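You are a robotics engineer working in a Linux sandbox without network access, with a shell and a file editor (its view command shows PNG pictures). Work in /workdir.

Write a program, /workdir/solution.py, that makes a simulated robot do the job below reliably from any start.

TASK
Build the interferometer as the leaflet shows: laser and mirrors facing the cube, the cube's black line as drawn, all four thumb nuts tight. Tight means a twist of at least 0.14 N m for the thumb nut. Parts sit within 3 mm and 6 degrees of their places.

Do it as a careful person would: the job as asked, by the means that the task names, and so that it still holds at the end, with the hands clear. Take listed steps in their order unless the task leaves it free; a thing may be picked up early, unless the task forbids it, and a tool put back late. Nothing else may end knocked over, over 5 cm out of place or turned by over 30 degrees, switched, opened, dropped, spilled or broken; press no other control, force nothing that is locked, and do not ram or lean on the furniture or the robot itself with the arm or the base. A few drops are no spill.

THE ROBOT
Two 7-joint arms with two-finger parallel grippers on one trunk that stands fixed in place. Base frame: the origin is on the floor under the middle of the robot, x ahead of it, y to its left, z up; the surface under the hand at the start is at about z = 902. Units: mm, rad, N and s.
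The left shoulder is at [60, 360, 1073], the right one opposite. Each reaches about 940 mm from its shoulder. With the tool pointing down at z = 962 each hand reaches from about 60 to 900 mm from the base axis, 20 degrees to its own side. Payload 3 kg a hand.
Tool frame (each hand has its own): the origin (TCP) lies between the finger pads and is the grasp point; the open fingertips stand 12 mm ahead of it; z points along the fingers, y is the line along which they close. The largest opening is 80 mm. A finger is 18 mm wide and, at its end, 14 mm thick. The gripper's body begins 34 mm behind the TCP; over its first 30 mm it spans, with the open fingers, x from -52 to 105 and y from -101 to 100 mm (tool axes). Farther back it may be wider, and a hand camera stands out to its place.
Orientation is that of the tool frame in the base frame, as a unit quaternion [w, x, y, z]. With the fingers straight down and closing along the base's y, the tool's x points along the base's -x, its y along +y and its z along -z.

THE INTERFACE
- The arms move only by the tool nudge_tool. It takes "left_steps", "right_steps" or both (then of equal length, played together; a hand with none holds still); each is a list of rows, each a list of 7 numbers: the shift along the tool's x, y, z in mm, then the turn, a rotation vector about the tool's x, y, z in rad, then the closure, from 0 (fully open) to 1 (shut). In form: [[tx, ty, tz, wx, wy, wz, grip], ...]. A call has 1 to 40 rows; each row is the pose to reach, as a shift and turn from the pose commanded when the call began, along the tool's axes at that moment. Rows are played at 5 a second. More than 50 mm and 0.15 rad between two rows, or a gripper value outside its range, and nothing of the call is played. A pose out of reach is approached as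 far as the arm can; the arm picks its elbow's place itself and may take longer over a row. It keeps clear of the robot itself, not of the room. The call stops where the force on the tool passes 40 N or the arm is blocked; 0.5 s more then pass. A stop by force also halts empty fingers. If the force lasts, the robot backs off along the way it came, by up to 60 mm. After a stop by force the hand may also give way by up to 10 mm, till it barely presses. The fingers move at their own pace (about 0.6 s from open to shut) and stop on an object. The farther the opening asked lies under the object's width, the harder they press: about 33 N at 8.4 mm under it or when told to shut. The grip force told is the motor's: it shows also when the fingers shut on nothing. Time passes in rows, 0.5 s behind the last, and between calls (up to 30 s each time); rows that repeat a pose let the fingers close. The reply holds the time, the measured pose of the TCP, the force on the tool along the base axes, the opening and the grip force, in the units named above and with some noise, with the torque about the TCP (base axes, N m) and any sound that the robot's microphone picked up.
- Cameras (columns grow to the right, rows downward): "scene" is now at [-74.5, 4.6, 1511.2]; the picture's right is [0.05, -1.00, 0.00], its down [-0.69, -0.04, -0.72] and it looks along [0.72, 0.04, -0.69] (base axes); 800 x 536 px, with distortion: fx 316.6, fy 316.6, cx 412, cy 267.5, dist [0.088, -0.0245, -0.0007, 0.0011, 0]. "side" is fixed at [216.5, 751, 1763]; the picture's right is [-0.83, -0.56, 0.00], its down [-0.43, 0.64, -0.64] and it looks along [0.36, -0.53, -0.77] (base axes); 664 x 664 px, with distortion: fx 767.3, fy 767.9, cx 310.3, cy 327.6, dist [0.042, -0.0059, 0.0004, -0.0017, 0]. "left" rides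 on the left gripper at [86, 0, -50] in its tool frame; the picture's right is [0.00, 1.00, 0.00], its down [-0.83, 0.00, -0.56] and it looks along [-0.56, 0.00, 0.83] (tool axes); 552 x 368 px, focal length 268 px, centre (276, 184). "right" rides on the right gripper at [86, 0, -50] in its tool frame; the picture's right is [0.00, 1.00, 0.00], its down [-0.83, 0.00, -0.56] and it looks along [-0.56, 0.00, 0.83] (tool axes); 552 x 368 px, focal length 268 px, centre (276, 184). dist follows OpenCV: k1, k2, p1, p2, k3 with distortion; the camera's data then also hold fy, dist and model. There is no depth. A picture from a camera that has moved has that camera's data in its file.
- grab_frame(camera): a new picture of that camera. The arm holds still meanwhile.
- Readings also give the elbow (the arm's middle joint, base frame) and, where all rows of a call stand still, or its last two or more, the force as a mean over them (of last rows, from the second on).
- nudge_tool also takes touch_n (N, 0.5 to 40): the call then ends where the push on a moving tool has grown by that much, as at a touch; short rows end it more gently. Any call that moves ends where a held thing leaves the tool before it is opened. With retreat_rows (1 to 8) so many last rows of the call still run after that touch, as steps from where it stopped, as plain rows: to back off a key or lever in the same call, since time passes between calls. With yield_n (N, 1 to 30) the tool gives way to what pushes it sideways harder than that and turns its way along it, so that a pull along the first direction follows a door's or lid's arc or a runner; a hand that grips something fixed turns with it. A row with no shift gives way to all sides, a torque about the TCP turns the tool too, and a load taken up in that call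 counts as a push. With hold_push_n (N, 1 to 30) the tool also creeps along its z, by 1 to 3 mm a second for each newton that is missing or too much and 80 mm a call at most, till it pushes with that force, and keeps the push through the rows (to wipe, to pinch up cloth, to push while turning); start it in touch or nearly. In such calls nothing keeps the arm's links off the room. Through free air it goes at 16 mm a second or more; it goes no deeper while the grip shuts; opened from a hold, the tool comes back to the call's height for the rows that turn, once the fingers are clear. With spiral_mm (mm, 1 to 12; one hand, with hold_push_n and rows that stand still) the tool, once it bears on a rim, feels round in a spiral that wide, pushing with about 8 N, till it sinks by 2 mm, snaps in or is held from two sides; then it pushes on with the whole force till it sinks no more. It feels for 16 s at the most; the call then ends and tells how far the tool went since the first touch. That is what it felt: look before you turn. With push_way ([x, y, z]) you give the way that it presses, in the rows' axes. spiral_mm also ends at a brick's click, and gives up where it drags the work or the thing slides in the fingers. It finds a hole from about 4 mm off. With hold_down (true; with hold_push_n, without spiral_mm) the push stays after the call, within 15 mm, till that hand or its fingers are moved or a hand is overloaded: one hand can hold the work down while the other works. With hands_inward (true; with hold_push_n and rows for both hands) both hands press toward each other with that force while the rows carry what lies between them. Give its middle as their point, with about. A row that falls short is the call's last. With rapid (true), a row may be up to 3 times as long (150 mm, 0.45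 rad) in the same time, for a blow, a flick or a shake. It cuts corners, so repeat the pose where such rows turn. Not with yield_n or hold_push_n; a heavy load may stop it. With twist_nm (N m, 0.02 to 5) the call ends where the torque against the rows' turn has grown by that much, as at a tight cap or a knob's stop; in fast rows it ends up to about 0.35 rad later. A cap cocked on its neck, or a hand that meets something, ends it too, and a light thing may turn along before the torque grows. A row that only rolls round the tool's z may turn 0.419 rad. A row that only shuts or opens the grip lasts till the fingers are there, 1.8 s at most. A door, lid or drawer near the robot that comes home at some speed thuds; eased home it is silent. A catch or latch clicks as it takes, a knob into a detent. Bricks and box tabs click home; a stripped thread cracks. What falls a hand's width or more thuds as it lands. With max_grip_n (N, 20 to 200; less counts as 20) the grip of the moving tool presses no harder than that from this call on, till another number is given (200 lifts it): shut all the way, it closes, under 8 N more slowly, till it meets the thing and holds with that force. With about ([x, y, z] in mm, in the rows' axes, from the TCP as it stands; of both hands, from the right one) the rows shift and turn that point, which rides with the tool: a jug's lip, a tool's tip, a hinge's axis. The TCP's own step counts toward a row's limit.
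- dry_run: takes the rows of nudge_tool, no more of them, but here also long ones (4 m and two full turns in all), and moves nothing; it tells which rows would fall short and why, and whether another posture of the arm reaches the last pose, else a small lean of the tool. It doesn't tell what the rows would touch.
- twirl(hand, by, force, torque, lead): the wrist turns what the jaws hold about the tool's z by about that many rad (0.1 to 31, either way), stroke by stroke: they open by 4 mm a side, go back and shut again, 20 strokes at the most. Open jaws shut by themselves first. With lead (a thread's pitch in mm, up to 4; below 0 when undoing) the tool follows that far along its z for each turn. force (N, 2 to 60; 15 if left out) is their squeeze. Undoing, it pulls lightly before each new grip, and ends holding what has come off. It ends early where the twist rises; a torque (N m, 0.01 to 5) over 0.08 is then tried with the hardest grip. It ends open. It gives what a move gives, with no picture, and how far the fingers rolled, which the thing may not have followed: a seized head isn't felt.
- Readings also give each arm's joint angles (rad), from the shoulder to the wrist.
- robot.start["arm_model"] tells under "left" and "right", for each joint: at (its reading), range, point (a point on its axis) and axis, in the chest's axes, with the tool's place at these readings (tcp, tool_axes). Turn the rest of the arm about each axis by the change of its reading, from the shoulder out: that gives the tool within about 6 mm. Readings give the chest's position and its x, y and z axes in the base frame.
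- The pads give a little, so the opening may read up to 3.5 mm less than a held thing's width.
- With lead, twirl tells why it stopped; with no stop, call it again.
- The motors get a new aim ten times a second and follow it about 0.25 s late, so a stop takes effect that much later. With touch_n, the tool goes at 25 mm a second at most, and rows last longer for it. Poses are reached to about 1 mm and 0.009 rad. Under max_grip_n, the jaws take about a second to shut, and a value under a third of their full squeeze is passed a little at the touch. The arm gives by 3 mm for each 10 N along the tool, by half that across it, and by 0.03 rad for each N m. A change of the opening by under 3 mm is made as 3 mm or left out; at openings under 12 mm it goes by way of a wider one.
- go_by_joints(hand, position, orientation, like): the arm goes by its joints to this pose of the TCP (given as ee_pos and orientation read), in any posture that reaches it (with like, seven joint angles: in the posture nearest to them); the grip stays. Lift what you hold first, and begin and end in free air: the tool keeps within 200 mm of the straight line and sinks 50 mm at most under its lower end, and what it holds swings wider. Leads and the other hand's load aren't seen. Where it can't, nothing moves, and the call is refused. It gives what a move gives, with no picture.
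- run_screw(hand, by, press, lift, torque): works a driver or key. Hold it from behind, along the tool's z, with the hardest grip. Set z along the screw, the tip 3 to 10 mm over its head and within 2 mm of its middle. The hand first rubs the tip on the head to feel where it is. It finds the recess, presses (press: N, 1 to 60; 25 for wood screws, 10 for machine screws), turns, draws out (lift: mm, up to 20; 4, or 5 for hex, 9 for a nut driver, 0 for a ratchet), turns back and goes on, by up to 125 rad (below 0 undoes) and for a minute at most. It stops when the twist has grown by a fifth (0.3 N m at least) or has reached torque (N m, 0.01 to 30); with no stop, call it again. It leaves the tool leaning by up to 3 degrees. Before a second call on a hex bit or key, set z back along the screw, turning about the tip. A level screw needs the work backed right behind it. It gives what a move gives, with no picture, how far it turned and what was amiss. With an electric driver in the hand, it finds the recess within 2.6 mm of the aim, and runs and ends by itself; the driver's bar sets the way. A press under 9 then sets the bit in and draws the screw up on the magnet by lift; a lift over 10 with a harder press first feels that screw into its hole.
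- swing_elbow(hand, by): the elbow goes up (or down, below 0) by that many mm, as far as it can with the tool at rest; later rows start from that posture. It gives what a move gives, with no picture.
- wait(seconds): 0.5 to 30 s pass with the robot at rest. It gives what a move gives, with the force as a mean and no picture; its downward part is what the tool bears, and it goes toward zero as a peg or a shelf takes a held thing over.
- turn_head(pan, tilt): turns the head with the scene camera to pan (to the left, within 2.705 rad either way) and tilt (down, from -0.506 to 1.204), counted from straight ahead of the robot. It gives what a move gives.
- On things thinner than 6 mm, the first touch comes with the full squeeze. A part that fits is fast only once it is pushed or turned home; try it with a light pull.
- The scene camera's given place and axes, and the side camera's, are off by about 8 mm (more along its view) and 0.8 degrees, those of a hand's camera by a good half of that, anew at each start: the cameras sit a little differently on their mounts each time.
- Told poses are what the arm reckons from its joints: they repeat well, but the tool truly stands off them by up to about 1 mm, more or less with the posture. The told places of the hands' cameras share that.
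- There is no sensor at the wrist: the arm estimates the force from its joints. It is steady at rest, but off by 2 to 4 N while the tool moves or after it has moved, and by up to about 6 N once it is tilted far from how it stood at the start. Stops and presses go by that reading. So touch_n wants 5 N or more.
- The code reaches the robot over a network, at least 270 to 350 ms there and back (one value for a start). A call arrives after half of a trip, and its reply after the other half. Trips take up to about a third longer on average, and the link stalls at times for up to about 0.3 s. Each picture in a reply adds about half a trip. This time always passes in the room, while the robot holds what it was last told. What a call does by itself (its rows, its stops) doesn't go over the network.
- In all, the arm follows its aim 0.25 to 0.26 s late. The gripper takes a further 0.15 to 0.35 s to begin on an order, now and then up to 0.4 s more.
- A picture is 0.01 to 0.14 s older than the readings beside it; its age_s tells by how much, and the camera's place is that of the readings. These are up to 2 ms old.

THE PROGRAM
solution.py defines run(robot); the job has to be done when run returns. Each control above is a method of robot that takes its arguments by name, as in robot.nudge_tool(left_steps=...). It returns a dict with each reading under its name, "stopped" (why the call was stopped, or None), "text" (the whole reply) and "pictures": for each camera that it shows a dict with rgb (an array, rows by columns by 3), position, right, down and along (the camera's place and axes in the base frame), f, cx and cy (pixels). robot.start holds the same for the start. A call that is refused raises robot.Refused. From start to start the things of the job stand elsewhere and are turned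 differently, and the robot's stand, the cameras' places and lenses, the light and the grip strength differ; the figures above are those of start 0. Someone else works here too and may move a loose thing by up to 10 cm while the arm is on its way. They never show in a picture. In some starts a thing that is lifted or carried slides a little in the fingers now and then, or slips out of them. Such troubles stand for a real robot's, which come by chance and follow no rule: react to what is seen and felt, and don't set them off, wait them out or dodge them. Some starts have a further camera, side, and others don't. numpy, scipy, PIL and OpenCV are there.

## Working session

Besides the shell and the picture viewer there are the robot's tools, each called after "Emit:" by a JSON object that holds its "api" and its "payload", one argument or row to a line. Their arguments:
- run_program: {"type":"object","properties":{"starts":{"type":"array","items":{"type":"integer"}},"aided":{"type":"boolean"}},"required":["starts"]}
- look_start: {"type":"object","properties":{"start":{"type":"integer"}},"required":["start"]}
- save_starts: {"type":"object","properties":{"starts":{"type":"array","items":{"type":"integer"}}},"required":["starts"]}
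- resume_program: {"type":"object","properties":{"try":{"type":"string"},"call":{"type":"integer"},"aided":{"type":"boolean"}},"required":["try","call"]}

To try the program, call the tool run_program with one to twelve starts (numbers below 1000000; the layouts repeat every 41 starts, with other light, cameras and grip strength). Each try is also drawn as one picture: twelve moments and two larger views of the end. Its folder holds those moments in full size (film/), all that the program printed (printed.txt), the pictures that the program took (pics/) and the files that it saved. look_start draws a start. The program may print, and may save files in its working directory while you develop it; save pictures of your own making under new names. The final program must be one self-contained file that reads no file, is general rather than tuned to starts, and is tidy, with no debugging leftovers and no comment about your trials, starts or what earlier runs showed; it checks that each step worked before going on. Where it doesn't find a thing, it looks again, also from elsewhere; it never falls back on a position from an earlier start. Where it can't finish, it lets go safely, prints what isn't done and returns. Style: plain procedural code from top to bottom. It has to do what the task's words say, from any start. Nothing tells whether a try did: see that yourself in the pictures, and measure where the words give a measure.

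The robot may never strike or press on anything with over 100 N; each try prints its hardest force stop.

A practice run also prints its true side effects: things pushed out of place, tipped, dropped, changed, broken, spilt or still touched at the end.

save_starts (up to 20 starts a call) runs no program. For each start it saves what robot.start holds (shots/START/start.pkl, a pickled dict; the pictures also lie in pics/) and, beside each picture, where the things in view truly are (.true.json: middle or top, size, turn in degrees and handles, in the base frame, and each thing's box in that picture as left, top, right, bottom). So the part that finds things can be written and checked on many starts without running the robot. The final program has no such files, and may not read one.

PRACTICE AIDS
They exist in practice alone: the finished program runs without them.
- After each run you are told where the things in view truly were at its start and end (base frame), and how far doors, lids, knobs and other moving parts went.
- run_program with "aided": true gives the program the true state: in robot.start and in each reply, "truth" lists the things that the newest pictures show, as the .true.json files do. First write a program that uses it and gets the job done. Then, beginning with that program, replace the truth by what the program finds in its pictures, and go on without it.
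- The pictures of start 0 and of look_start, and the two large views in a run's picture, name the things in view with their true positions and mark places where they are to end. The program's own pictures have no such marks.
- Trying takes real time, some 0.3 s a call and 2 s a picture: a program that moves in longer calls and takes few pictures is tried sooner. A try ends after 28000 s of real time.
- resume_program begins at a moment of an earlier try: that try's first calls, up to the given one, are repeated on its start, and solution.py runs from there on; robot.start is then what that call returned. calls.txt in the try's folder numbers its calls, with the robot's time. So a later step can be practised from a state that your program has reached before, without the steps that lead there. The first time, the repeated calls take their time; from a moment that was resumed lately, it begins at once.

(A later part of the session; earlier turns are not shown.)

Emit:
{"api": "run_program", "payload": {
  "starts": [0]
}}

```text
start 0: the program ran to its end; ended at 1367 s after 718 calls; force stops 0; side effects: none; picture: runs/016_start0/film.png
truly, at the start (base frame, mm): cell mount middle [403.0, -149.0, 922.0], turned -177.0 degrees; cell mount middle [541.0, -441.0, 924.0], turned -156.0 degrees; mirror cell middle [705.0, -363.0, 933.0], turned -89.0 degrees; mirror cell middle [707.0, -418.0, 933.0], turned -89.0 degrees; lens cell middle [704.0, -308.0, 933.0], turned -89.0 degrees; lens holder middle [372.0, 424.0, 922.0], turned -154.0 degrees; prism table middle [380.0, 207.0, 916.0], turned -71.0 degrees; splitter cube middle [409.0, 90.0, 913.0], turned -68.0 degrees; viewing screen middle [626.0, 445.0, 936.0], turned 63.0 degrees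; laser riser middle [748.0, 455.0, 917.0], turned 99.0 degrees; laser head middle [640.0, 316.0, 916.0], turned 67.0 degrees; clamp bridge middle [549.0, 236.0, 920.0], turned 154.0 degrees; thumb nut middle [363.0, -213.0, 910.0], turned 71.0 degrees; thumb nut middle [543.0, -258.0, 912.0], turned -81.0 degrees; thumb nut middle [663.0, -215.0, 912.0], turned -99.0 degrees; thumb nut middle [369.0, -322.0, 910.0], turned 7.0 degrees
truly, at the end (base frame, mm): cell mount middle [688.0, -36.0, 934.0], turned 0.0 degrees; cell mount middle [585.0, -140.0, 934.0], turned -90.0 degrees; mirror cell middle [585.0, -111.0, 959.0], turned -90.0 degrees; mirror cell middle [660.0, -36.0, 959.0], turned 1.0 degrees; lens cell middle [584.0, 28.0, 959.0], turned -90.0 degrees; lens holder middle [585.0, 28.0, 934.0], turned 90.0 degrees; prism table middle [586.0, -37.0, 928.0], turned 90.0 degrees; splitter cube middle [586.0, -36.0, 952.0], turned -90.0 degrees; viewing screen middle [512.0, -37.0, 946.0], turned 90.0 degrees; laser riser middle [586.0, 111.0, 927.0], turned 90.0 degrees; laser head middle [585.0, 106.0, 952.0], turned -90.0 degrees; clamp bridge middle [585.0, 110.0, 956.0], turned 90.0 degrees; thumb nut middle [585.0, -164.0, 938.0], turned -142.0 degrees; thumb nut middle [712.0, -37.0, 938.0], turned -159.0 degrees; thumb nut middle [608.0, 110.0, 990.0], turned 61.0 degrees; thumb nut middle [562.0, 110.0, 991.0], turned 47.0 degrees
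  gap 6.56 [-1.0, 0.9, 1.7]
  fit 85 0.71 120.0 [-0.1 -0.3 -0.4 -1.3  1.9 -3.1]
  strokes right 2.2 0.05
  target 86 0.98 123.0 [ 0.58 -0.1  -0.61] [0. 0. 0. 0. 0. 0.]
stopped in row 8 (right hand): the torque grew by the amount asked; the commanded pose is now the measured one
  torque [-0.02  0.   -0.06 -0.03  0.   -0.08 -0.02 -0.1  -0.06 -0.01  0.03  0.04 -0.03  0.1   0.13  0.13  0.11  0.2   0.18  0.17  0.1   0.1   0.19  0.17  0.15  0.13] -0.5
[[-0.67]
 [20.7 ]
 [ 0.05]
 [-0.6 ]
 [ 0.5 ]
 [ 1.2 ]]
  fit 87 0.43 110.0 [ 0.  -0.  -2.1 -0.   0.1 -0. ]
13 lens holder left True 0.68 48 [ 0.39  0.   34.97] tilts [7. 8.]
  fit 88 0.87 295.0 [-0.1  1.1 -0.9  0.4 -0.1  0. ]
  fit 89 0.87 601.0 [ 0.4  0.2 -0.7  0.1  0.2 -0.1]
  held 47.7 0.84 270.0 [-0.1  0.1 -0.  -0.1 -0.   0.2]
  held 47.7 0.89 268.0 [-0.3 -0.1  0.1 -0.   0.4 -0.1]
  held 47.7 0.87 266.0 [-0.2 -0.   0.1 -0.1  0.1 -0.1]
  target 91 0.98 179.0 [ 0.48  0.21 -0.94] [ 0. -0.  0.  0.  0.  0.]
  gap -0.83 [1.1, -0.6, 0.1]
  fit 92 0.87 292.0 [-0.6 -0.3 -0.6 -0.   0.3  0.2]
14 lens cell right True 0.36 9 [ 0.  0. 47.] tilts [1. 0.]
  fit 93 0.88 86.0 [ 1.   0.8  0.1  0.8 -1.6  0.1]
  fit 94 0.79 174.0 [-0.9  0.9  0.4  0.6  1.3 -0.2]
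  held 8.6 0.86 57.0 [-0.4  0.3 -0.   0.1  0.1  0.1]
  held 8.6 0.87 76.0 [ 0.   0.1  0.2  0.  -0.1  0. ]
  held 8.6 0.85 76.0 [0.1 0.  0.  0.  0.2 0. ]
  target 96 0.96 254.0 [ 1.1   0.32 -0.71] [ 0.2  0.3 -0.  -0.1 -0.   0.2]
   lower stopped in row 7 (right hand): the force on the tool changed by as much as was asked; the commanded pose now lies on the row's line, as far along as the tool got 28.0 [-0.6, 1.6, 1.5]
  SPIRAL 25.0 stopped in row 2 (right hand): it sank and bears again, or is held from two sides; the commanded pose is now the measured one 8]
stopped in row 2 (right hand): it sank and bears again, or is held from two sides; the commanded pose is now the measured one [ 2.24 -0.93 24.25] [-0.5  2.1  0.7  0.5 -0.3  0.1]
  gap 0.6 [-0.6, 0.8, 1.4]
  fit 97 0.94 76.0 [-0.3  1.9  0.2  0.4 -0.2  0.3]
15 viewing screen left True 0.48 4 [-0.  0. 53.] tilts [2. 0.]
  fit 98 0.9 255.0 [ 0.8  0.4 -0.4 -0.2 -0.4 -0.2]
  fit 99 0.85 468.0 [ 0.4 -0.3 -0.3 -0.  -0.  -0.1]
  held 3.6 0.79 198.0 [-0.3  0.1  0.   0.1  0.3  0.1]
  held 3.6 0.93 198.0 [-0.1  0.   0.1 -0.1  0.  -0. ]
  held 3.6 0.94 198.0 [-0.1  0.   0.1  0.   0.  -0. ]
  target 101 0.98 202.0 [ 0.33  0.72 -0.21] [0. 0. 0. 0. 0. 0.]
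  gap -1.4 [1.0, -2.7, -0.6]
  fit 102 0.94 242.0 [ 0.1 -0.1 -1.1  0.1 -0.4  0. ]
```

```bash
cd /workdir; cut -c1-260 runs/016_start0/printed.txt | head -175
```

```text
plate left 0.97 [584.8 -37.1 911.7   0.   -0.   -0.1]
plate right 0.96 [584.7 -37.4 912.4   0.    0.    0.1]
rack 0.85 0.55
0 cell mount right True 0.65 48 [-28.5   0.   17. ] tilts [1. 0.]
  fit 1 0.86 366.0 [-0.3 -0.6 -0.3 -0.4  0.3 -0.1]
  fit 2 0.81 607.0 [-0.  -0.2  0.4 -0.1 -0.1  0. ]
  held 47.9 0.7 211.0 [ 0.1  0.3 -0.  -0.1  0.3  0. ]
Step 1: the right hand did not arrive (stopped in row 13 (right hand): the held thing left the tool; the commanded pose is now the measured one)
  looked for cell mount (np.float64(0.8311529520625262), array([  23.4, -247.6,  -11.7,    0.2,    0.1,  -88.6]))
0 cell mount left True 0.66 48 [-28.5   0.   17. ] tilts [1. 0.]
  fit 4 0.76 322.0 [-0.1 -1.3  0.1 -0.7 -0.4  0.3]
  fit 5 0.73 449.0 [ 0.1  0.2 -0.2  0.1 -0.1  0. ]
  held 47.9 0.55 100.0 [ 0.1 -0.1 -0.  -0.1  0.1  0. ]
Step 1: the left hand did not arrive (stopped in row 15 (left hand): the held thing left the tool; the commanded pose is now the measured one)
  looked for cell mount (np.float64(0.8804855195602568), array([-43.2, -81.5,  -1.6,   0.1,   0.2, -97.5]))
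0 cell mount left True 0.7 48 [-28.5   0.   39. ] tilts [0. 0.]
  fit 7 0.81 293.0 [-0.1  0.2  0.5  0.1  0.  -0.3]
  fit 8 0.78 529.0 [-0.  -0.1  0.2 -0.   0.   0. ]
  held 47.9 0.72 197.0 [-0.  -0.1  0.1  0.  -0.1  0. ]
Step 1: the left hand did not arrive (stopped in row 9 (left hand): the held thing left the tool; the commanded pose is now the measured one)
  looked for cell mount (np.float64(0.8621699491961394), array([ 36.3, -41.9,  -1.5,  -0.2,   0.1, -51.9]))
0 cell mount left True 0.63 48 [-28.5   0.   17. ] tilts [0. 0.]
  fit 10 0.82 284.0 [-0.1  0.6  0.3  0.2  0.2 -0.2]
  fit 11 0.79 380.0 [-0.3 -0.1  0.4 -0.1  0.   0. ]
  held 47.9 0.67 68.0 [-0.3 -0.  -0.  -0.1 -0.   0.1]
  held 47.9 0.7 93.0 [-0.3 -0.1 -0.1 -0.1 -0.4  0.1]
  held 47.9 0.74 93.0 [-0.1 -0.   0.1 -0.1  0.1  0.1]
  target 13 0.95 384.0 [ 0.38  0.17 -0.5 ] [ 0. -0.  0.  0.  0.  0.]
  gap -0.24 [-0.3, 0.5, -0.3]
  fit 14 0.77 288.0 [ 0.3  0.4 -0.2  0.2 -0.3 -0.4]
1 cell mount right True 0.74 48 [-28.5   0.   17. ] tilts [0. 0.]
  fit 15 0.82 364.0 [-0.1 -0.4  0.4  0.  -0.4  0.1]
  fit 16 0.79 603.0 [-0.1 -0.   0.2 -0.   0.1 -0.1]
  held 47.9 0.76 214.0 [-0.1  0.4 -0.1  0.1  0.1  0.3]
  held 47.9 0.72 215.0 [ 0.1 -0.  -0.1  0.1 -0.4  0. ]
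  held 47.7 0.28 217.0 [ 0.3 -0.2  0.2  0.  -1.3 -0.2]
  held 47.7 0.29 216.0 [-0.  -0.  -0.8  0.1 -4.   0.1]
  SLID 18
Step 2: the cell mount has shifted in the fingers
   lower stopped in row 4 (right hand): the force on the tool changed by as much as was asked; the commanded pose now lies on the row's line, as far along as the tool got 31.82 [-1.8, 2.2, 1.3]
  fit 19 0.82 366.0 [-3.6  1.  -1.5  0.5  0.2  0.4]
1 cell mount left True 0.59 48 [-28.5   0.   17. ] tilts [1. 0.]
  fit 20 0.8 322.0 [-0.4  0.3 -0.1 -0.6 -0.2 -0. ]
  fit 21 0.74 440.0 [ 0.  -0.2  0.1 -0.1 -0.   0.1]
  held 47.9 0.55 94.0 [-1.   0.1 -0.  -0.1 -0.6  0.1]
  held 47.9 0.59 94.0 [ 0.1  0.  -0.2  0.1  0.6 -0.1]
  held 47.9 0.71 94.0 [-0.2  0.  -0.3 -0.   0.1 -0. ]
  target 23 0.99 355.0 [ 0.26  0.75 -0.66] [ 0. -0.  0.  0.  0.  0.]
  gap 0.33 [-0.3, 1.2, 1.2]
  fit 24 0.85 285.0 [ 0.8 -0.   0.3  0.1 -0.9 -0.5]
2 thumb nut right True 0.62 22 [-0.  0. 23.] tilts [2. 0.]
  fit 25 0.81 121.0 [-0.   0.2 -0.4  0.8  0.1 -2.9]
  fit 26 0.69 248.0 [ 0.4  0.3 -0.1  0.4 -0.7  4.9]
  held 20.7 0.53 97.0 [-0.4  0.3  0.  -0.1 -0.4 -0. ]
  held 20.7 0.6 97.0 [-0.1  0.2  0.2 -0.  -0.  -0. ]
  held 20.7 0.74 98.0 [-0.1  0.   0.2  0.   0.2  0. ]
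  target 28 0.98 293.0 [ 0.09  0.21 -0.09] [ 0.  0. -0.  0.  0.  0.]
   lower stopped in row 15 (right hand): the force on the tool changed by as much as was asked; the commanded pose now lies on the row's line, as far along as the tool got 7.58 [1.1, 1.6, 0.6]
  gap 4.58 [1.1, 1.6, 0.6]
  fit 29 0.83 122.0 [-0.8  0.2  0.3  0.3 -0.9  0. ]
  strokes right 1.7 0.05
  target 30 1.0 181.0 [ 0.44 -0.38 -0.45] [-0.  0. -0.  0.  0.  0.]
stopped in row 6 (right hand): the torque grew by the amount asked; the commanded pose is now the measured one
  torque [ 0.    0.   -0.06 -0.02 -0.06 -0.03 -0.04 -0.08 -0.09 -0.06  0.03  0.05  0.07  0.07  0.09  0.04  0.1   0.05  0.08  0.11  0.09  0.08  0.06  0.08  0.03  0.05] -0.5
[[-0.44]
 [21.3 ]
 [ 0.06]
 [-0.6 ]
 [-0.4 ]
 [ 0.8 ]]
  fit 31 0.76 123.0 [-0.   0.   5.3 -0.4 -1.4 -1.4]
3 thumb nut left True 0.59 22 [-0.  0. 23.] tilts [2. 0.]
  fit 32 0.84 120.0 [ 0.2 -1.  -0.3 -1.7 -1.  -0.9]
  fit 33 0.77 247.0 [ 0.6  0.7 -0.6  0.4 -0.8  2.7]
  held 21.1 0.81 99.0 [0.1 0.  0.  0.1 0.  0. ]
  held 21.1 0.8 99.0 [-0.2  0.1  0.1  0.   0.2  0. ]
  held 21.1 0.76 100.0 [-0.2  0.   0.1  0.   0.1  0. ]
  target 35 0.98 222.0 [ 0.11  0.37 -1.05] [ 0.  0. -0.  0.  0.  0.]
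   lower stopped in row 15 (left hand): the force on the tool changed by as much as was asked; the commanded pose now lies on the row's line, as far along as the tool got 8.37 [1.0, 0.3, -0.3]
  gap 5.37 [1.0, 0.3, -0.3]
  fit 36 0.82 122.0 [-0.2  0.1 -0.3 -0.  -0.7  0.1]
  strokes left 1.7 0.05
  target 37 1.0 114.0 [0.17 0.27 0.06] [ 0.  0. -0.  0.  0.  0.]
stopped in row 3 (left hand): the torque grew by the amount asked; the commanded pose is now the measured one
  torque [ 0.08  0.11  0.01 -0.09  0.    0.06 -0.02 -0.01  0.   -0.02  0.04  0.01  0.09  0.08  0.07  0.08  0.11  0.04  0.01  0.02 -0.06 -0.02 -0.05  0.1   0.08  0.07] -0.5
[[-1.7  -1.7  -0.11]
 [21.1  21.3  21.3 ]
 [-0.01  0.07  0.08]
 [-1.7  -3.4   0.2 ]
 [ 7.2  10.4   0.7 ]
 [ 2.    3.    0.8 ]]
  fit 38 0.77 123.0 [ 0.1  0.   3.2 -1.   0.3 -0. ]
4 mirror cell right True 0.32 9 [ 0.  0. 47.] tilts [1. 0.]
  fit 39 0.9 86.0 [ 0.9 -0.9 -0.  -1.5 -1.1  0.2]
  fit 40 0.83 174.0 [ 0.1 -0.7  0.3 -0.4 -0.1 -0. ]
  held 8.6 0.84 57.0 [ 0.3  0.3  0.  -0.1  0.1  0.1]
  held 8.6 0.81 76.0 [-0.2 -0.  -0.1  0.  -0.1  0. ]
  held 8.6 0.73 76.0 [ 0.1  0.  -0.  -0.1  0.   0. ]
  target 42 0.99 663.0 [ 0.2   0.23 -0.17] [-0.1 -0.4 -0.   0.   0.   0. ]
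  gap 0.0 [-0.1, 2.1, 1.2]
  fit 43 0.83 78.0 [-1.  -1.   0.3 -0.8  0.8  0.7]
5 mirror cell right True 0.35 9 [ 0.  0. 47.] tilts [1. 0.]
  fit 44 0.95 86.0 [ 0.9 -0.7 -0.  -1.7 -1.1  0.4]
  fit 45 0.84 172.0 [-0.8 -0.3  0.  -0.3  0.9 -0.1]
  held 8.6 0.76 56.0 [-0.2  0.2 -0.  -0.1 -0.1  0.1]
  held 8.6 0.86 76.0 [-0.1  0.1  0.  -0.1 -0.1  0. ]
  held 8.6 0.69 76.0 [ 0.   0.  -0.  -0.1 -0.   0. ]
  target 47 0.98 441.0 [ 0.4   0.55 -0.09] [-0.2  0.1 -0.  -0.  -0.   0. ]
  gap -0.53 [-1.0, 2.1, 0.5]
  fit 48 0.8 78.0 [-0.4 -1.4  0.  -0.6  0.2 -0.4]
6 prism table left True 2.18 33 [ 0.   24.83 24.38] tilts [37. 37.]
  fit 49 0.96 214.0 [-0.7 -0.4 -0.5  0.2 -0.3 -0.4]
  fit 50 0.93 443.0 [ 0.2  0.4  0.4 -0.1 -0.   0.2]
  held 32.7 0.9 219.0 [ 0.   0.1  0.1 -0.1 -0.2  0.1]
  held 32.7 0.9 219.0 [-0.  -0.1  0.2 -0.1  0.4 -0.1]
  held 32.7 0.95 219.0 [-0.1 -0.   0.  -0.1 -0.2 -0. ]
  target 52 0.99 234.0 [ 0.59  0.33 -0.6 ] [-0.  0.  0. -0. -0.  0.]
   lower stopped in row 11 (left hand): the force on the tool changed by as much as was asked; the commanded pose now lies on the row's line, as far along as the tool got 2.65 [0.4, 1.0, 1.8]
  gap -0.35 [0.4, 1.0, 1.8]
  fit 53 0.91 214.0 [-0.1 -0.5 -0.5 -0.3 -0.4 -0.2]
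7 splitter cube left True 0.48 25 [-0.  0. 24.] tilts [0. 0.]
  fit 54 1.0 116.0 [-1.  -0.2  0.8  0.3 -0.2  0.1]
  fit 55 0.97 232.0 [-0.1 -0.1 -0.2 -0.2  0.6 -0.2]
  held 24.5 0.93 96.0 [ 0.2 -0.1 -0.  -0.1  0.   0.1]
  held 24.5 0.97 96.0 [-0.1 -0.1  0.   0.1  0.1  0.1]
  held 24.5 0.98 96.0 [-0.1  0.1  0.  -0.  -0.1  0.1]
  target 57 0.99 263.0 [ 0.55  0.31 -1.03] [ 0.4  0.5 -0.1 -0.  -0.1 -0.4]
   lower stopped in row 6 (left hand): the force on the tool changed by as much as was asked; the commanded pose now lies on the row's line, as far along as the tool got 9.33 [0.7, 0.6, 1.1]
  SPIRAL 6.33 stopped in row 2 (left hand): it sank and bears again, or is held from two sides; the commanded pose is now the measured one 8]
stopped in row 2 (left hand): it sank and bears again, or is held from two sides; the commanded pose is now the measured one [ 2.49 -0.03  4.66] [-2.5  0.2  1.6 -0.2  0.4  0.2]
   lower stopped in row 4 (left hand): the force on the tool changed by as much as was asked; the commanded pose now lies on the row's line, as far along as the tool got 4.63 [-1.9, 0.0, 0.1]
  gap 1.63 [-1.9, 0.0, 0.1]
  fit 58 0.97 98.0 [-1.2  0.6  0.8  0.5 -0.6  0.6]
8 laser riser left True 0.8 59 [-31.   0.  17.] tilts [2. 0.]
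  fit 59 0.98 357.0 [-0.4  0.2  1.   0.4 -0.1  0. ]
  fit 60 0.91 698.0 [-0.   0.1 -0.5 -0.   0.1 -0. ]
  held 58.9 0.85 327.0 [ 0.  -0.  -0.  -0.2  0.   0. ]
  held 58.9 0.86 327.0 [-0.  -0.  -0.  -0.  -0.   0.1]
  held 58.9 0.83 327.0 [-0.  0.  0. -0. -0. -0.]
  target 62 0.98 251.0 [ 0.71  0.98 -1.15] [ 0. -0.  0. -0. -0.  0.]
  gap 0.24 [0.0, 0.2, 0.0]
  fit 63 0.83 338.0 [ 0.1 -0.9 -0.  -0.3  0.2 -0. ]
9 laser head left True 0.76 28 [27.  0. 29.] tilts [1. 0.]
  fit 64 0.91 146.0 [ 0.2 -0.2 -0.5 -1.1 -0.2 -0.5]
  fit 65 0.86 301.0 [ 0.1  0.1 -0.   0.7 -0.2  0.3]
  held 27.6 0.78 142.0 [-0.1 -0.2 -0.  -0.3  0.1  0.1]
  held 27.6 0.82 142.0 [ 0.  -0.1 -0.  -0.1  0.2 -0.1]
  held 27.6 0.79 144.0 [ 0.2 -0.  -0.1 -0.2  0.2  0.1]
  target 67 0.92 348.0 [ 0.8   0.58 -1.34] [-0.4  0.4 -0.   0.1  0.1 -0.3]
   lower stopped in row 8 (left hand): the force on the tool changed by as much as was asked; the commanded pose now lies on the row's line, as far along as the tool got 3.35 [0.3, -0.2, 1.2]
  gap 0.35 [0.3, -0.2, 1.2]
  fit 68 0.9 132.0 [-0.1  0.3  0.7  0.6  0.7  0.2]
10 clamp bridge left True 0.27 62 [-0.  0. 29.] tilts [0. 0.]
  fit 69 0.94 213.0 [ 0.1  0.3 -0.6 -0.3  0.4 -0.3]
  fit 70 0.92 450.0 [ 0.1 -0.2  0.  -0.1 -0.3 -0.1]
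  held 61.9 0.92 199.0 [-0.   0.1 -0.  -0.2 -0.1  0.3]
  held 61.9 0.91 198.0 [-0.1 -0.1  0.  -0.1  0.2  0. ]
  held 61.9 0.88 198.0 [-0.1  0.1  0.1 -0.   0.1  0. ]
  target 72 0.89 499.0 [ 0.77  0.57 -0.98] [ 0. -0.  0.  0.  0.  0.]
  gap 0.2 [0.2, 0.1, -0.2]
  fit 73 0.85 160.0 [ 1.1  0.2  0.1  0.3 -0.9  0.4]
11 thumb nut right True 0.62 22 [-0.  0. 23.] tilts [2. 0.]
  fit 74 0.81 123.0 [-0.8 -0.2 -0.3  0.4  1.1  5.8]
  fit 75 0.76 251.0 [ 0.1  0.5  0.   1.1 -0.2  2.9]
  held 20.7 0.74 96.0 [-0.2  0.3 -0.  -0.   0.   0. ]
  held 20.7 0.61 97.0 [-0.1  0.1 -0.  -0.1 -0.   0. ]
  held 20.7 0.63 96.0 [-0.1  0.   0.2 -0.   0.4  0. ]
  target 77 0.96 313.0 [ 0.56 -0.18 -0.86] [-0.  0.  0. -0. -0.  0.]
   lower stopped in row 15 (right hand): the force on the tool changed by as much as was asked; the commanded pose now lies on the row's line, as far along as the tool got 9.28 [-0.7, 1.7, -0.8]
  gap 6.28 [-0.7, 1.7, -0.8]
  fit 78 0.73 123.0 [ 0.3  0.1 -0.7  0.4 -0.2  1.8]
  strokes right 2.4 0.05
  target 79 0.98 138.0 [ 0.49  0.58 -1.03] [-0.  0.  0.  0.  0.  0.]
stopped in row 5 (right hand): the torque grew by the amount asked; the commanded pose is now the measured one
  torque [-0.04 -0.03 -0.02 -0.06 -0.05 -0.03 -0.07 -0.06 -0.03  0.04  0.06  0.06  0.04  0.05  0.05  0.01  0.01 -0.03 -0.03 -0.01 -0.03  0.01  0.    0.06  0.04  0.03] -0.5
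```

View /workdir/runs/016_start0/film.png

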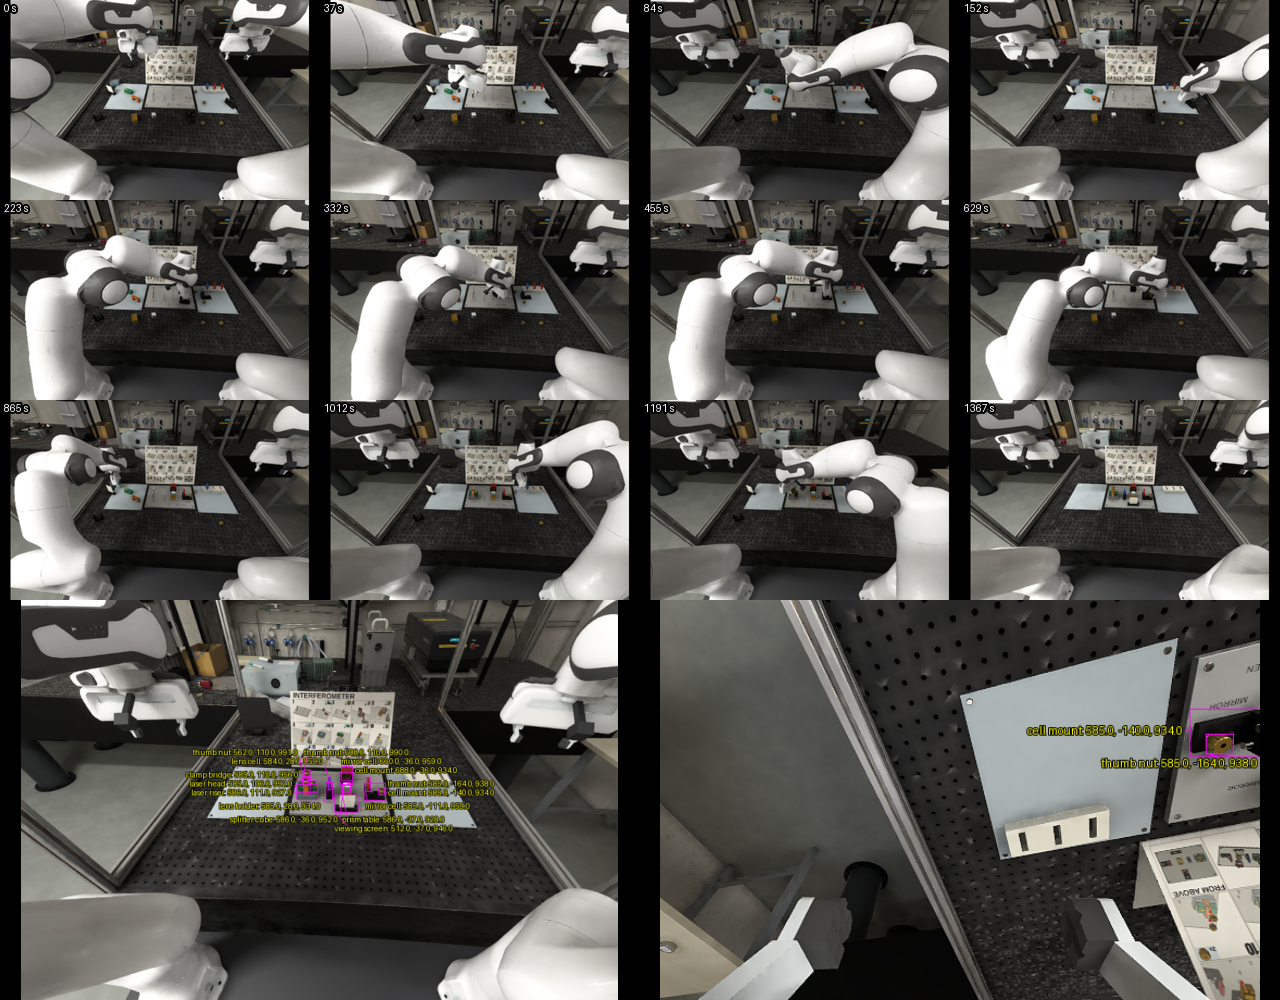

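```bash
cd /workdir; ls; wc -l src/*.py; cat dev/build.sh; cat src/dev_tools.py; cat src/p1.py
```

```text
dev
pics
runs
shots
solution.py
src
start0
v
   13 src/dev_tools.py
  175 src/p1.py
  127 src/p2.py
  179 src/p3.py
  190 src/p4.py
  171 src/p5.py
   99 src/p6.py
  240 src/p7.py
  365 src/p8.py
   25 src/tail_collect.py
   12 src/tail_exp.py
 1596 total
#!/bin/bash
cd /workdir/src; cat p[0-9]*.py dev_tools.py > /workdir/dev/core.py; cat /workdir/dev/core.py "$@" > /workdir/solution.py
np.set_printoptions(precision=2, suppress=True, linewidth=200)
def note(*a):
    print(*[round(float(x), 2) if isinstance(x, (float, np.floating)) else x for x in a], flush=True)
def tw(pose):
    return (frame_to_twist(pose) * [1, 1, 1, 57.3, 57.3, 57.3]).round(1)
def keep(tag, view, items=()):
    im = cv2.resize((255 * (view['rgb'][..., ::-1] / 255.) ** .7).astype(np.uint8), None, fx=2, fy=2, interpolation=cv2.INTER_CUBIC)
    for m, X in items:
        rows = visible_edges(m, X, view, [(a, b) for a, b in items if b is not X])
        for q in (project(view, carry(inv(view['camera']) @ X, rows[:, :3])) + .5) * 2 - .5:
            im[int(round(q[1])), int(round(q[0]))] = (0, 255, 0)
    world['n'] = world.get('n', 0) + 1
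    cv2.imwrite(f"k{world['n']:03d}_{tag}.jpg", im, [cv2.IMWRITE_JPEG_QUALITY, 93])
"""Build a Michelson interferometer on its base plate with two arms and their hand cameras.

Every part has a small solid model. Fitting the models' edges to pictures calibrates the cameras, finds the parts,
measures how a part sits in the fingers and checks each finished step. Units: mm, rad, N.
"""
import itertools

import cv2
import numpy as np
from scipy.spatial import ConvexHull
from scipy.spatial.transform import Rotation

inv = np.linalg.inv
norm = np.linalg.norm
EYE = np.eye(3)
UP = EYE[2]
HANDS = ('left', 'right')
world = {}


# Frames

def frame(rotation=EYE, origin=(0, 0, 0)):
    out = np.eye(4)
    out[:3, :3] = rotation
    out[:3, 3] = origin
    return out


def turn(vector):
    return cv2.Rodrigues(np.array(vector, float))[0]


def upright(x, y, z, yaw=0.):
    return frame(turn([0, 0, yaw]), (x, y, z))


def raised(pose, height):
    return upright(0, 0, height) @ pose


def twist_to_frame(twist):
    return frame(turn(twist[3:]), twist[:3])


def frame_to_twist(pose):
    return np.r_[pose[:3, 3], Rotation.from_matrix(pose[:3, :3]).as_rotvec()]


def carry(pose, points):
    return np.asarray(points, float) @ pose[:3, :3].T + pose[:3, 3]


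def yaw_of(pose):
    return np.arctan2(pose[1, 0] - pose[0, 1], pose[0, 0] + pose[1, 1])


def wrap(angle, period=2 * np.pi):
    return (angle + period / 2) % period - period / 2


def unit(vectors):
    return vectors / np.maximum(norm(vectors, axis=-1, keepdims=True), 1e-9)


def dot(a, b):
    return (a * b).sum(-1, keepdims=True)


def swing(start, end):
    """The smallest rotation vector that takes one direction into another."""
    axis = np.cross(start, end)
    return (unit(axis) if norm(axis) > 1e-6 else EYE[0]) * np.arctan2(norm(axis), np.dot(start, end))


def grid(*axes):
    return np.stack(np.meshgrid(*axes, indexing='ij'), -1).astype(float)


# Solid models

def mirrored(box, axes):
    """A box (x0, x1, y0, y1, z0, z1) together with its mirror images along the given axes."""
    boxes = [list(box)]
    for axis in axes:
        boxes += [b[:2 * axis] + [-b[2 * axis + 1], -b[2 * axis]] + b[2 * axis + 2:] for b in boxes]
    return boxes


def inside(model, points, margin=0.):
    boxes = model['boxes']
    hit = ((points[:, None] > boxes[:, :, 0] - margin) & (points[:, None] < boxes[:, :, 1] + margin)).all(2).any(1)
    for axis, centre, radius, low, high in model['rods']:
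        across = norm(np.delete(points, axis, 1) - centre, axis=1)
        hit |= (across < radius + margin) & (points[:, axis] > low - margin) & (points[:, axis] < high + margin)
    return hit


def circle(axis, centre, radius, level, count):
    """Points, tangents and outward directions round a circle."""
    angles = (np.arange(count) + .5) * 2 * np.pi / count
    first, second = np.delete(EYE, axis, 0)
    radial = np.outer(np.cos(angles), first) + np.outer(np.sin(angles), second)
    middle = np.insert(np.array(centre, float), axis, level)
    return middle + radius * radial, np.cross(EYE[axis], radial), radial


CONVEX, CONCAVE, FLAT, OUTLINE, LINE = range(5)


def make_model(boxes=(), rods=(), holes=(), marks=(), spacing=2., **more):
    """A body made of boxes and rods, with samples of its edges, hole rims and printed marks.

    A rod is (axis, centre, radius, low, high), a hole (axis, centre, radius, level, side) and a mark
    (start, end, face normal, type). An edge sample holds place, direction, the normals of two faces and its type.
    """
    model = dict(boxes=np.array(boxes, float).reshape(-1, 3, 2), rods=list(rods), **more)
    rows = []
    for box, axis, i, j in itertools.product(model['boxes'], range(3), (0, 1), (0, 1)):
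        a, b = [k for k in range(3) if k != axis]
        count = max(1, round((box[axis, 1] - box[axis, 0]) / spacing))
        points = np.empty((count, 3))
        points[:, axis] = box[axis, 0] + (np.arange(count) + .5) / count * (box[axis, 1] - box[axis, 0])
        points[:, a], points[:, b] = box[a, i], box[b, j]
        n1, n2 = EYE[a] * (2 * i - 1), EYE[b] * (2 * j - 1)
        beside1, beside2, across = [inside(model, points + .2 * way) for way in (n1 - n2, n2 - n1, n1 + n2)]
        for keep, m1, m2, sort in ((~beside1 & ~beside2 & ~across, n1, n2, CONVEX),
                                   (beside1 & ~beside2 & across, -n1, n2, CONCAVE),
                                   (~beside1 & beside2 & across, n1, -n2, CONCAVE)):
            rows += [np.r_[point, EYE[axis], m1, m2, sort] for point in points[keep]]
    model['pieces'] = [grid(*box).reshape(-1, 3) for box in model['boxes']]
    for axis, centre, radius, low, high in model['rods']:
        model['pieces'].append(np.vstack([circle(axis, centre, radius, level, 24)[0] for level in (low, high)]))
        for level, side in ((low, -1), (high, 1)):
            for point, way, out in zip(*circle(axis, centre, radius, level, max(10, round(8 * radius / spacing)))):
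                if not inside(model, (point + .2 * (out + side * EYE[axis]))[None])[0]:
                    rows.append(np.r_[point, way, out, side * EYE[axis], CONVEX])
    for axis, centre, radius, level, side in holes:
        for point, way, _ in zip(*circle(axis, centre, radius, level, max(14, round(8 * radius / spacing)))):
            rows.append(np.r_[point, way, side * EYE[axis], side * EYE[axis], FLAT])
    for start, end, normal, sort in marks:
        along = np.subtract(end, start)
        count = max(1, round(norm(along) / spacing))
        rows += [np.r_[start + along * (k + .5) / count, unit(along), normal, normal, sort] for k in range(count)]
    model['edges'] = np.array(rows).reshape(-1, 13)
    model['corners'] = np.vstack(model['pieces'])
    model['middle'] = (model['corners'].min(0) + model['corners'].max(0)) / 2
    model['radius'] = norm(model['corners'] - model['middle'], axis=1).max()
    return model


def centre_of_mass(model):
    if 'centre of mass' not in model:
        cells = grid(*np.linspace(model['corners'].min(0), model['corners'].max(0), 25).T).reshape(-1, 3)
        model['centre of mass'] = cells[inside(model, cells)].mean(0)
    return model['centre of mass']


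def blocked(model, points, eye):
    """Which of the points the model hides from the eye (all in the model's frame)."""
    rays = eye - points
    rays = np.where(abs(rays) < 1e-9, 1e-9, rays)
    spans = (model['boxes'][None] - points[:, None, :, None]) / rays[:, None, :, None]
    enter, leave = spans.min(3).max(2), spans.max(3).min(2)
    hit = ((enter < leave) & (leave > 0) & (enter < 1)).any(1)
    for axis, centre, radius, low, high in model['rods']:
        offset, way = np.delete(points, axis, 1) - centre, np.delete(rays, axis, 1)
        a, b = (way ** 2).sum(1), (offset * way).sum(1)
        root = np.sqrt(np.maximum(b * b - a * ((offset ** 2).sum(1) - radius ** 2), 0))
        ends = (np.array([low, high]) - points[:, axis, None]) / rays[:, axis, None]
        enter, leave = np.maximum((-b - root) / a, ends.min(1)), np.minimum((-b + root) / a, ends.max(1))
        hit |= (enter < leave) & (leave > 0) & (enter < 1)
    return hit
```

```bash
cd /workdir; cat src/p2.py
```

```text
# The kit. Each part's origin is the middle of its underside. 'turns' is its symmetry about z.
# A grip is (closing axis, width, places for the middle of the pads).

def through(places, top, radius=3.5):
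    return [(2, place, radius, level, side) for place in places for level, side in ((0, -1), (top, 1))]


def places(xs, ys, zs):
    return grid(xs, ys, zs).reshape(-1, 3)


def make_cell(colour, turns, optic_sides):
    return make_model(
        [(-4.4, 4.4, -19.9, 19.9, 0, 53.9)], holes=[(0, (0, 20), 13.5, 4.4 * side, side) for side in optic_sides],
        colour=colour, turns=turns,
        grips=[(0, 9, places([0], [-12, 0, 12], [44, 49])), (1, 40, places([-6, 0, 6], [0], [10, 27, 40, 48]))])


TRIANGLE = [(14, -8.3, 28), (14, 8.3, 28), (28.4, 0, 28)]
MODELS = {
    'cell mount': make_model(
        [(-20, 37.4, -19.8, 19.8, 0, 10), (-37.5, -20, -23.8, 23.8, 0, 19.7), (-23.9, -20, -20.6, 20.6, 19.7, 45)]
        + mirrored((-37.5, -20, 20.6, 23.8, 19.7, 45), [1]) + mirrored((-37.5, -34, 15.4, 20.6, 19.7, 45), [1]),
        [(0, (-13.9, 37), 4.8, -20, -11), (0, (13.8, 25), 4.8, -20, -11)], through([(-4.4, 0), (23.6, 0)], 10),
        colour='black', turns=1, meets=(23.6, 0, 0),
        grips=[(1, 48, places([-28.5], [0], [14, 22, 29, 36, 43])), (1, 40, places([2, 14, 30], [0], [5, 11])),
               (0, 18, places([-28.7], [-21, 21], [10, 41]))]),
    'lens holder': make_model(
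        [(-11.8, 11.8, -23.85, 23.85, 0, 20)] + mirrored((-8.85, 8.85, 20.6, 23.85, 20, 45), [1])
        + mirrored((5.1, 8.85, 15.3, 20.6, 20, 45), [0, 1]), holes=through([(0, -14), (0, 14)], 20),
        colour='black', turns=2,
        grips=[(1, 48, places([0], [0], [8, 16, 24, 32, 39, 45])), (0, 24, places([0], [-20, -10, 0, 10, 20], [8, 14, 20])),
               (0, 18, places([0], [-20, 20], [34, 41]))]),
    'prism table': make_model(
        [(-16.4, 16.4, -27, 27, 0, 27.3)] + mirrored((13.5, 16.3, -16.3, 16.3, 27.3, 32), [0])
        + mirrored((-13.5, 13.5, 13.5, 16.3, 27.3, 32), [1]), holes=through([(0, -21), (0, 21)], 27.3),
        colour='brass', turns=2,
        grips=[(0, 33, places([0], [-23, -16, -8, 0, 8, 16, 23], [6, 16, 22, 28])), (1, 54, places([-13, 0, 13], [0], [6, 16, 24]))]),
    'splitter cube': make_model(
        [(-12.5, 12.5, -12.5, 12.5, 0, 25)],
        marks=[((-11 + side, -11 - side, 25), (11 + side, 11 - side, 25), UP, FLAT) for side in (-1.05, 1.05)],
        colour='white', turns=2, grips=[(axis, 25, places([0], [0], [5, 13, 17, 21, 26])) for axis in (0, 1)]),
    'viewing screen': make_model(
        [(-40, 40, -12, 12, 0, 11.5), (-26, 26, -2, 2, 11.5, 68)], holes=through([(-32.5, 0), (32.5, 0)], 11.5),
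        colour='white', turns=2,
        grips=[(1, 4, places([-18, 0, 18], [0], [50, 60])), (0, 52, places([0], [-5, 0, 5], [26, 42, 58])),
               (1, 24, places([-33, 33], [0], [6, 12]))]),
    'laser riser': make_model(
        [(-35.9, 35.9, -29.5, 29.5, 0, 26.1)] + mirrored((33, 35.9, -17.5, 17.5, 26.1, 31), [0])
        + mirrored((14.3, 33, 14.75, 17.5, 26.1, 31), [0, 1]), holes=through([(0, -23.5), (0, 23.5)], 26.1),
        colour='slate', turns=2,
        grips=[(1, 59, places([-31, -24, -16, 0, 16, 24, 31], [0], [6, 14, 21, 26])), (0, 72, places([0], [-22, 0, 22], [6, 16, 24]))]),
    'laser head': make_model(
        [(-31.8, 31.8, -13.7, 13.7, 0, 28)], [(0, (0, 14), 6.8, 31.8, 39.5)],
        marks=[(TRIANGLE[k - 1], TRIANGLE[k], UP, FLAT) for k in range(3)], colour='green', turns=1,
        grips=[(1, 28, places([-27, -20, 0, 20, 27], [0], [6, 14, 20, 26])), (2, 28, places([-20, 0, 20], [0], [14])),
               (0, 71, places([3.8], [0], [14, 20]))]),
    'clamp bridge': make_model(
        [(-8.8, 8.8, -30.9, 30.9, 28.5, 36)] + mirrored((-8.8, 8.8, 15.8, 30.9, 0, 28.5), [1]),
        holes=through([(0, -23.5), (0, 23.5)], 36), colour='orange', turns=2,
        grips=[(1, 62, places([-5, 0, 5], [0], [8, 18, 26, 33])), (0, 18, places([0], [-24, 24], [8, 18, 28, 34])),
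               (0, 18, places([0], [0], [35]))]),
    'thumb nut': make_model(
        rods=[(2, (0, 0), 6.5, 0, 9), (2, (0, 0), 10.6, 9, 21)], holes=through([(0, 0)], 21, 3), spacing=1.5,
        colour='brass', turns=24, thread=6, grips=[(1, 22, places([-5, 0, 5], [0], [11, 14, 17, 20, 24]))]),
    'mirror cell': make_cell('red', 1, [-1]),
    'lens cell': make_cell('blue', 2, [-1, 1]),
}
RACK_SLOTS, RACK_FLOOR = (-55, 0, 55), 4
RACK = make_model([(-80, 80, -30, 30, 0, 20)], spacing=4.)
FULL_RACK = make_model([(-80, 80, -30, 30, 0, 20)] + [(x - 4.5, x + 4.5, -20, 20, 20, 58) for x in RACK_SLOTS], spacing=3.)

# Colours as ranges of log(brightness / table's brightness), log(red / green) and log(green / blue).
COLOURS = {
    'red': [(-9, 9), (.62, 9), (-.2, .42)], 'orange': [(-9, 9), (.42, .85), (.45, 9)], 'brass': [(-9, 9), (.05, .4), (.4, 9)],
    'green': [(-9, 9), (-9, -.3), (.1, 9)], 'blue': [(-9, 9), (-9, -.15), (-9, -.22)], 'black': [(-9, 0), (-.25, .3), (-.25, .35)],
    'slate': [(.2, 1.6), (-.2, -.01), (-.15, .08)], 'white': [(.4, 9), (-.3, .15), (-.1, .28)],
}

# The bench in the plate's frame, whose origin is the red cross on its top face.
PLATE_AREA = (-100, 150, -150, 200)
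MAT_AREAS = [(-125, 175, 220, 475), (-125, 175, -425, -170)]
WORK_AREA = (-380, 425, -531, 582)
POSTS, POST_RADIUS = [(-378, 610), (-378, -560)], 17
FURNITURE = [((-999, 999, 593, 999), 30), ((-999, 999, -999, -543), 30), ((440, 999, 360, 560), 200)] + [
    ((x - POST_RADIUS, x + POST_RADIUS, y - POST_RADIUS, y + POST_RADIUS), 999) for x, y in POSTS]
TABLE_LEVEL, MAT_LEVEL = -12., -10.
PINS = [(21, 0), (-21, 0), (14, 65), (-14, 65), (-73, 32.5), (-73, -32.5), (99.4, 0), (0, -99.4)]
STUDS = [((127.4, 0), 25), ((0, -127.4), 25), ((23.5, 147), 78), ((-23.5, 147), 78)]
PLATE_CORNERS = [(-99.5, -149.5, 0), (149.7, -149.5, 0), (149.7, 199.7, 0), (-99.5, 199.7, 0)]
PLATE = make_model(
    rods=[(2, pin, 3, 0, 8) for pin in PINS] + [(2, stud, 2.8, 0, top) for stud, top in STUDS], spacing=4.,
    marks=[(PLATE_CORNERS[k - 1], PLATE_CORNERS[k], turn([0, 0, k * np.pi / 2]) @ [1, 0, .2], FLAT) for k in range(4)]
    + [((-70, 0, 0), (73, 0, 0), UP, LINE), ((0, -73, 0), (0, 105, 0), UP, LINE)])
PLATE['edges'] = PLATE['edges'][PLATE['edges'][:, 12] != CONVEX]
PLATE['pieces'] = [piece + 2 * UP for piece in PLATE['pieces']]  # pins and studs end in tapered tips
PLATE_BODY = make_model([PLATE_AREA + (TABLE_LEVEL, -.5)], spacing=100.)

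# The leaflet leans back from its lower edge and stands on a sheet. It is looked for behind the plate.
LEAFLET_AREA = (-1, 205, -213, 213)
LEAFLET_LEAN = frame(turn([0, .525, 0]))
LEAFLET = make_model([(.5, 3, -210, 210, 0, 300)], spacing=6.)
LEAFLET['edges'] = LEAFLET['edges'][LEAFLET['edges'][:, 0] == .5]
BEHIND_PLATE = upright(184, 25, TABLE_LEVEL)

# The leaflet's steps: the part, its place, how far it is lowered from its first touch, and the step that it sits in.
QUARTER = np.pi / 2
STEPS = [
    ('cell mount', upright(103.8, 0, 0), 27, None),
    ('cell mount', upright(0, -103.8, 0, -QUARTER), 27, None),
    ('thumb nut', upright(127.4, 0, 10), 17, None),
    ('thumb nut', upright(0, -127.4, 10), 17, None),
    ('mirror cell', upright(74.9, 0, 20), 25, 0),
    ('mirror cell', upright(0, -74.9, 20, -QUARTER), 25, 1),
    ('prism table', upright(0, 0, 0, QUARTER), 10, None),
    ('splitter cube', upright(0, 0, 27.3, QUARTER), 5, 6),
    ('laser riser', upright(0, 147, 0, QUARTER), 80, None),
    ('laser head', upright(0, 147, 26.1, -QUARTER), 5, 8),
    ('clamp bridge', upright(0, 147, 26.1, QUARTER), 54, None),
    ('thumb nut', upright(23.5, 147, 62.1), 18, None),
    ('thumb nut', upright(-23.5, 147, 62.1), 18, None),
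    ('lens holder', upright(0, 65, 0, QUARTER), 10, None),
    ('lens cell', upright(0, 65, 20, QUARTER), 25, 13),
    ('viewing screen', upright(-73, 0, 0, QUARTER), 10, None),
]
```

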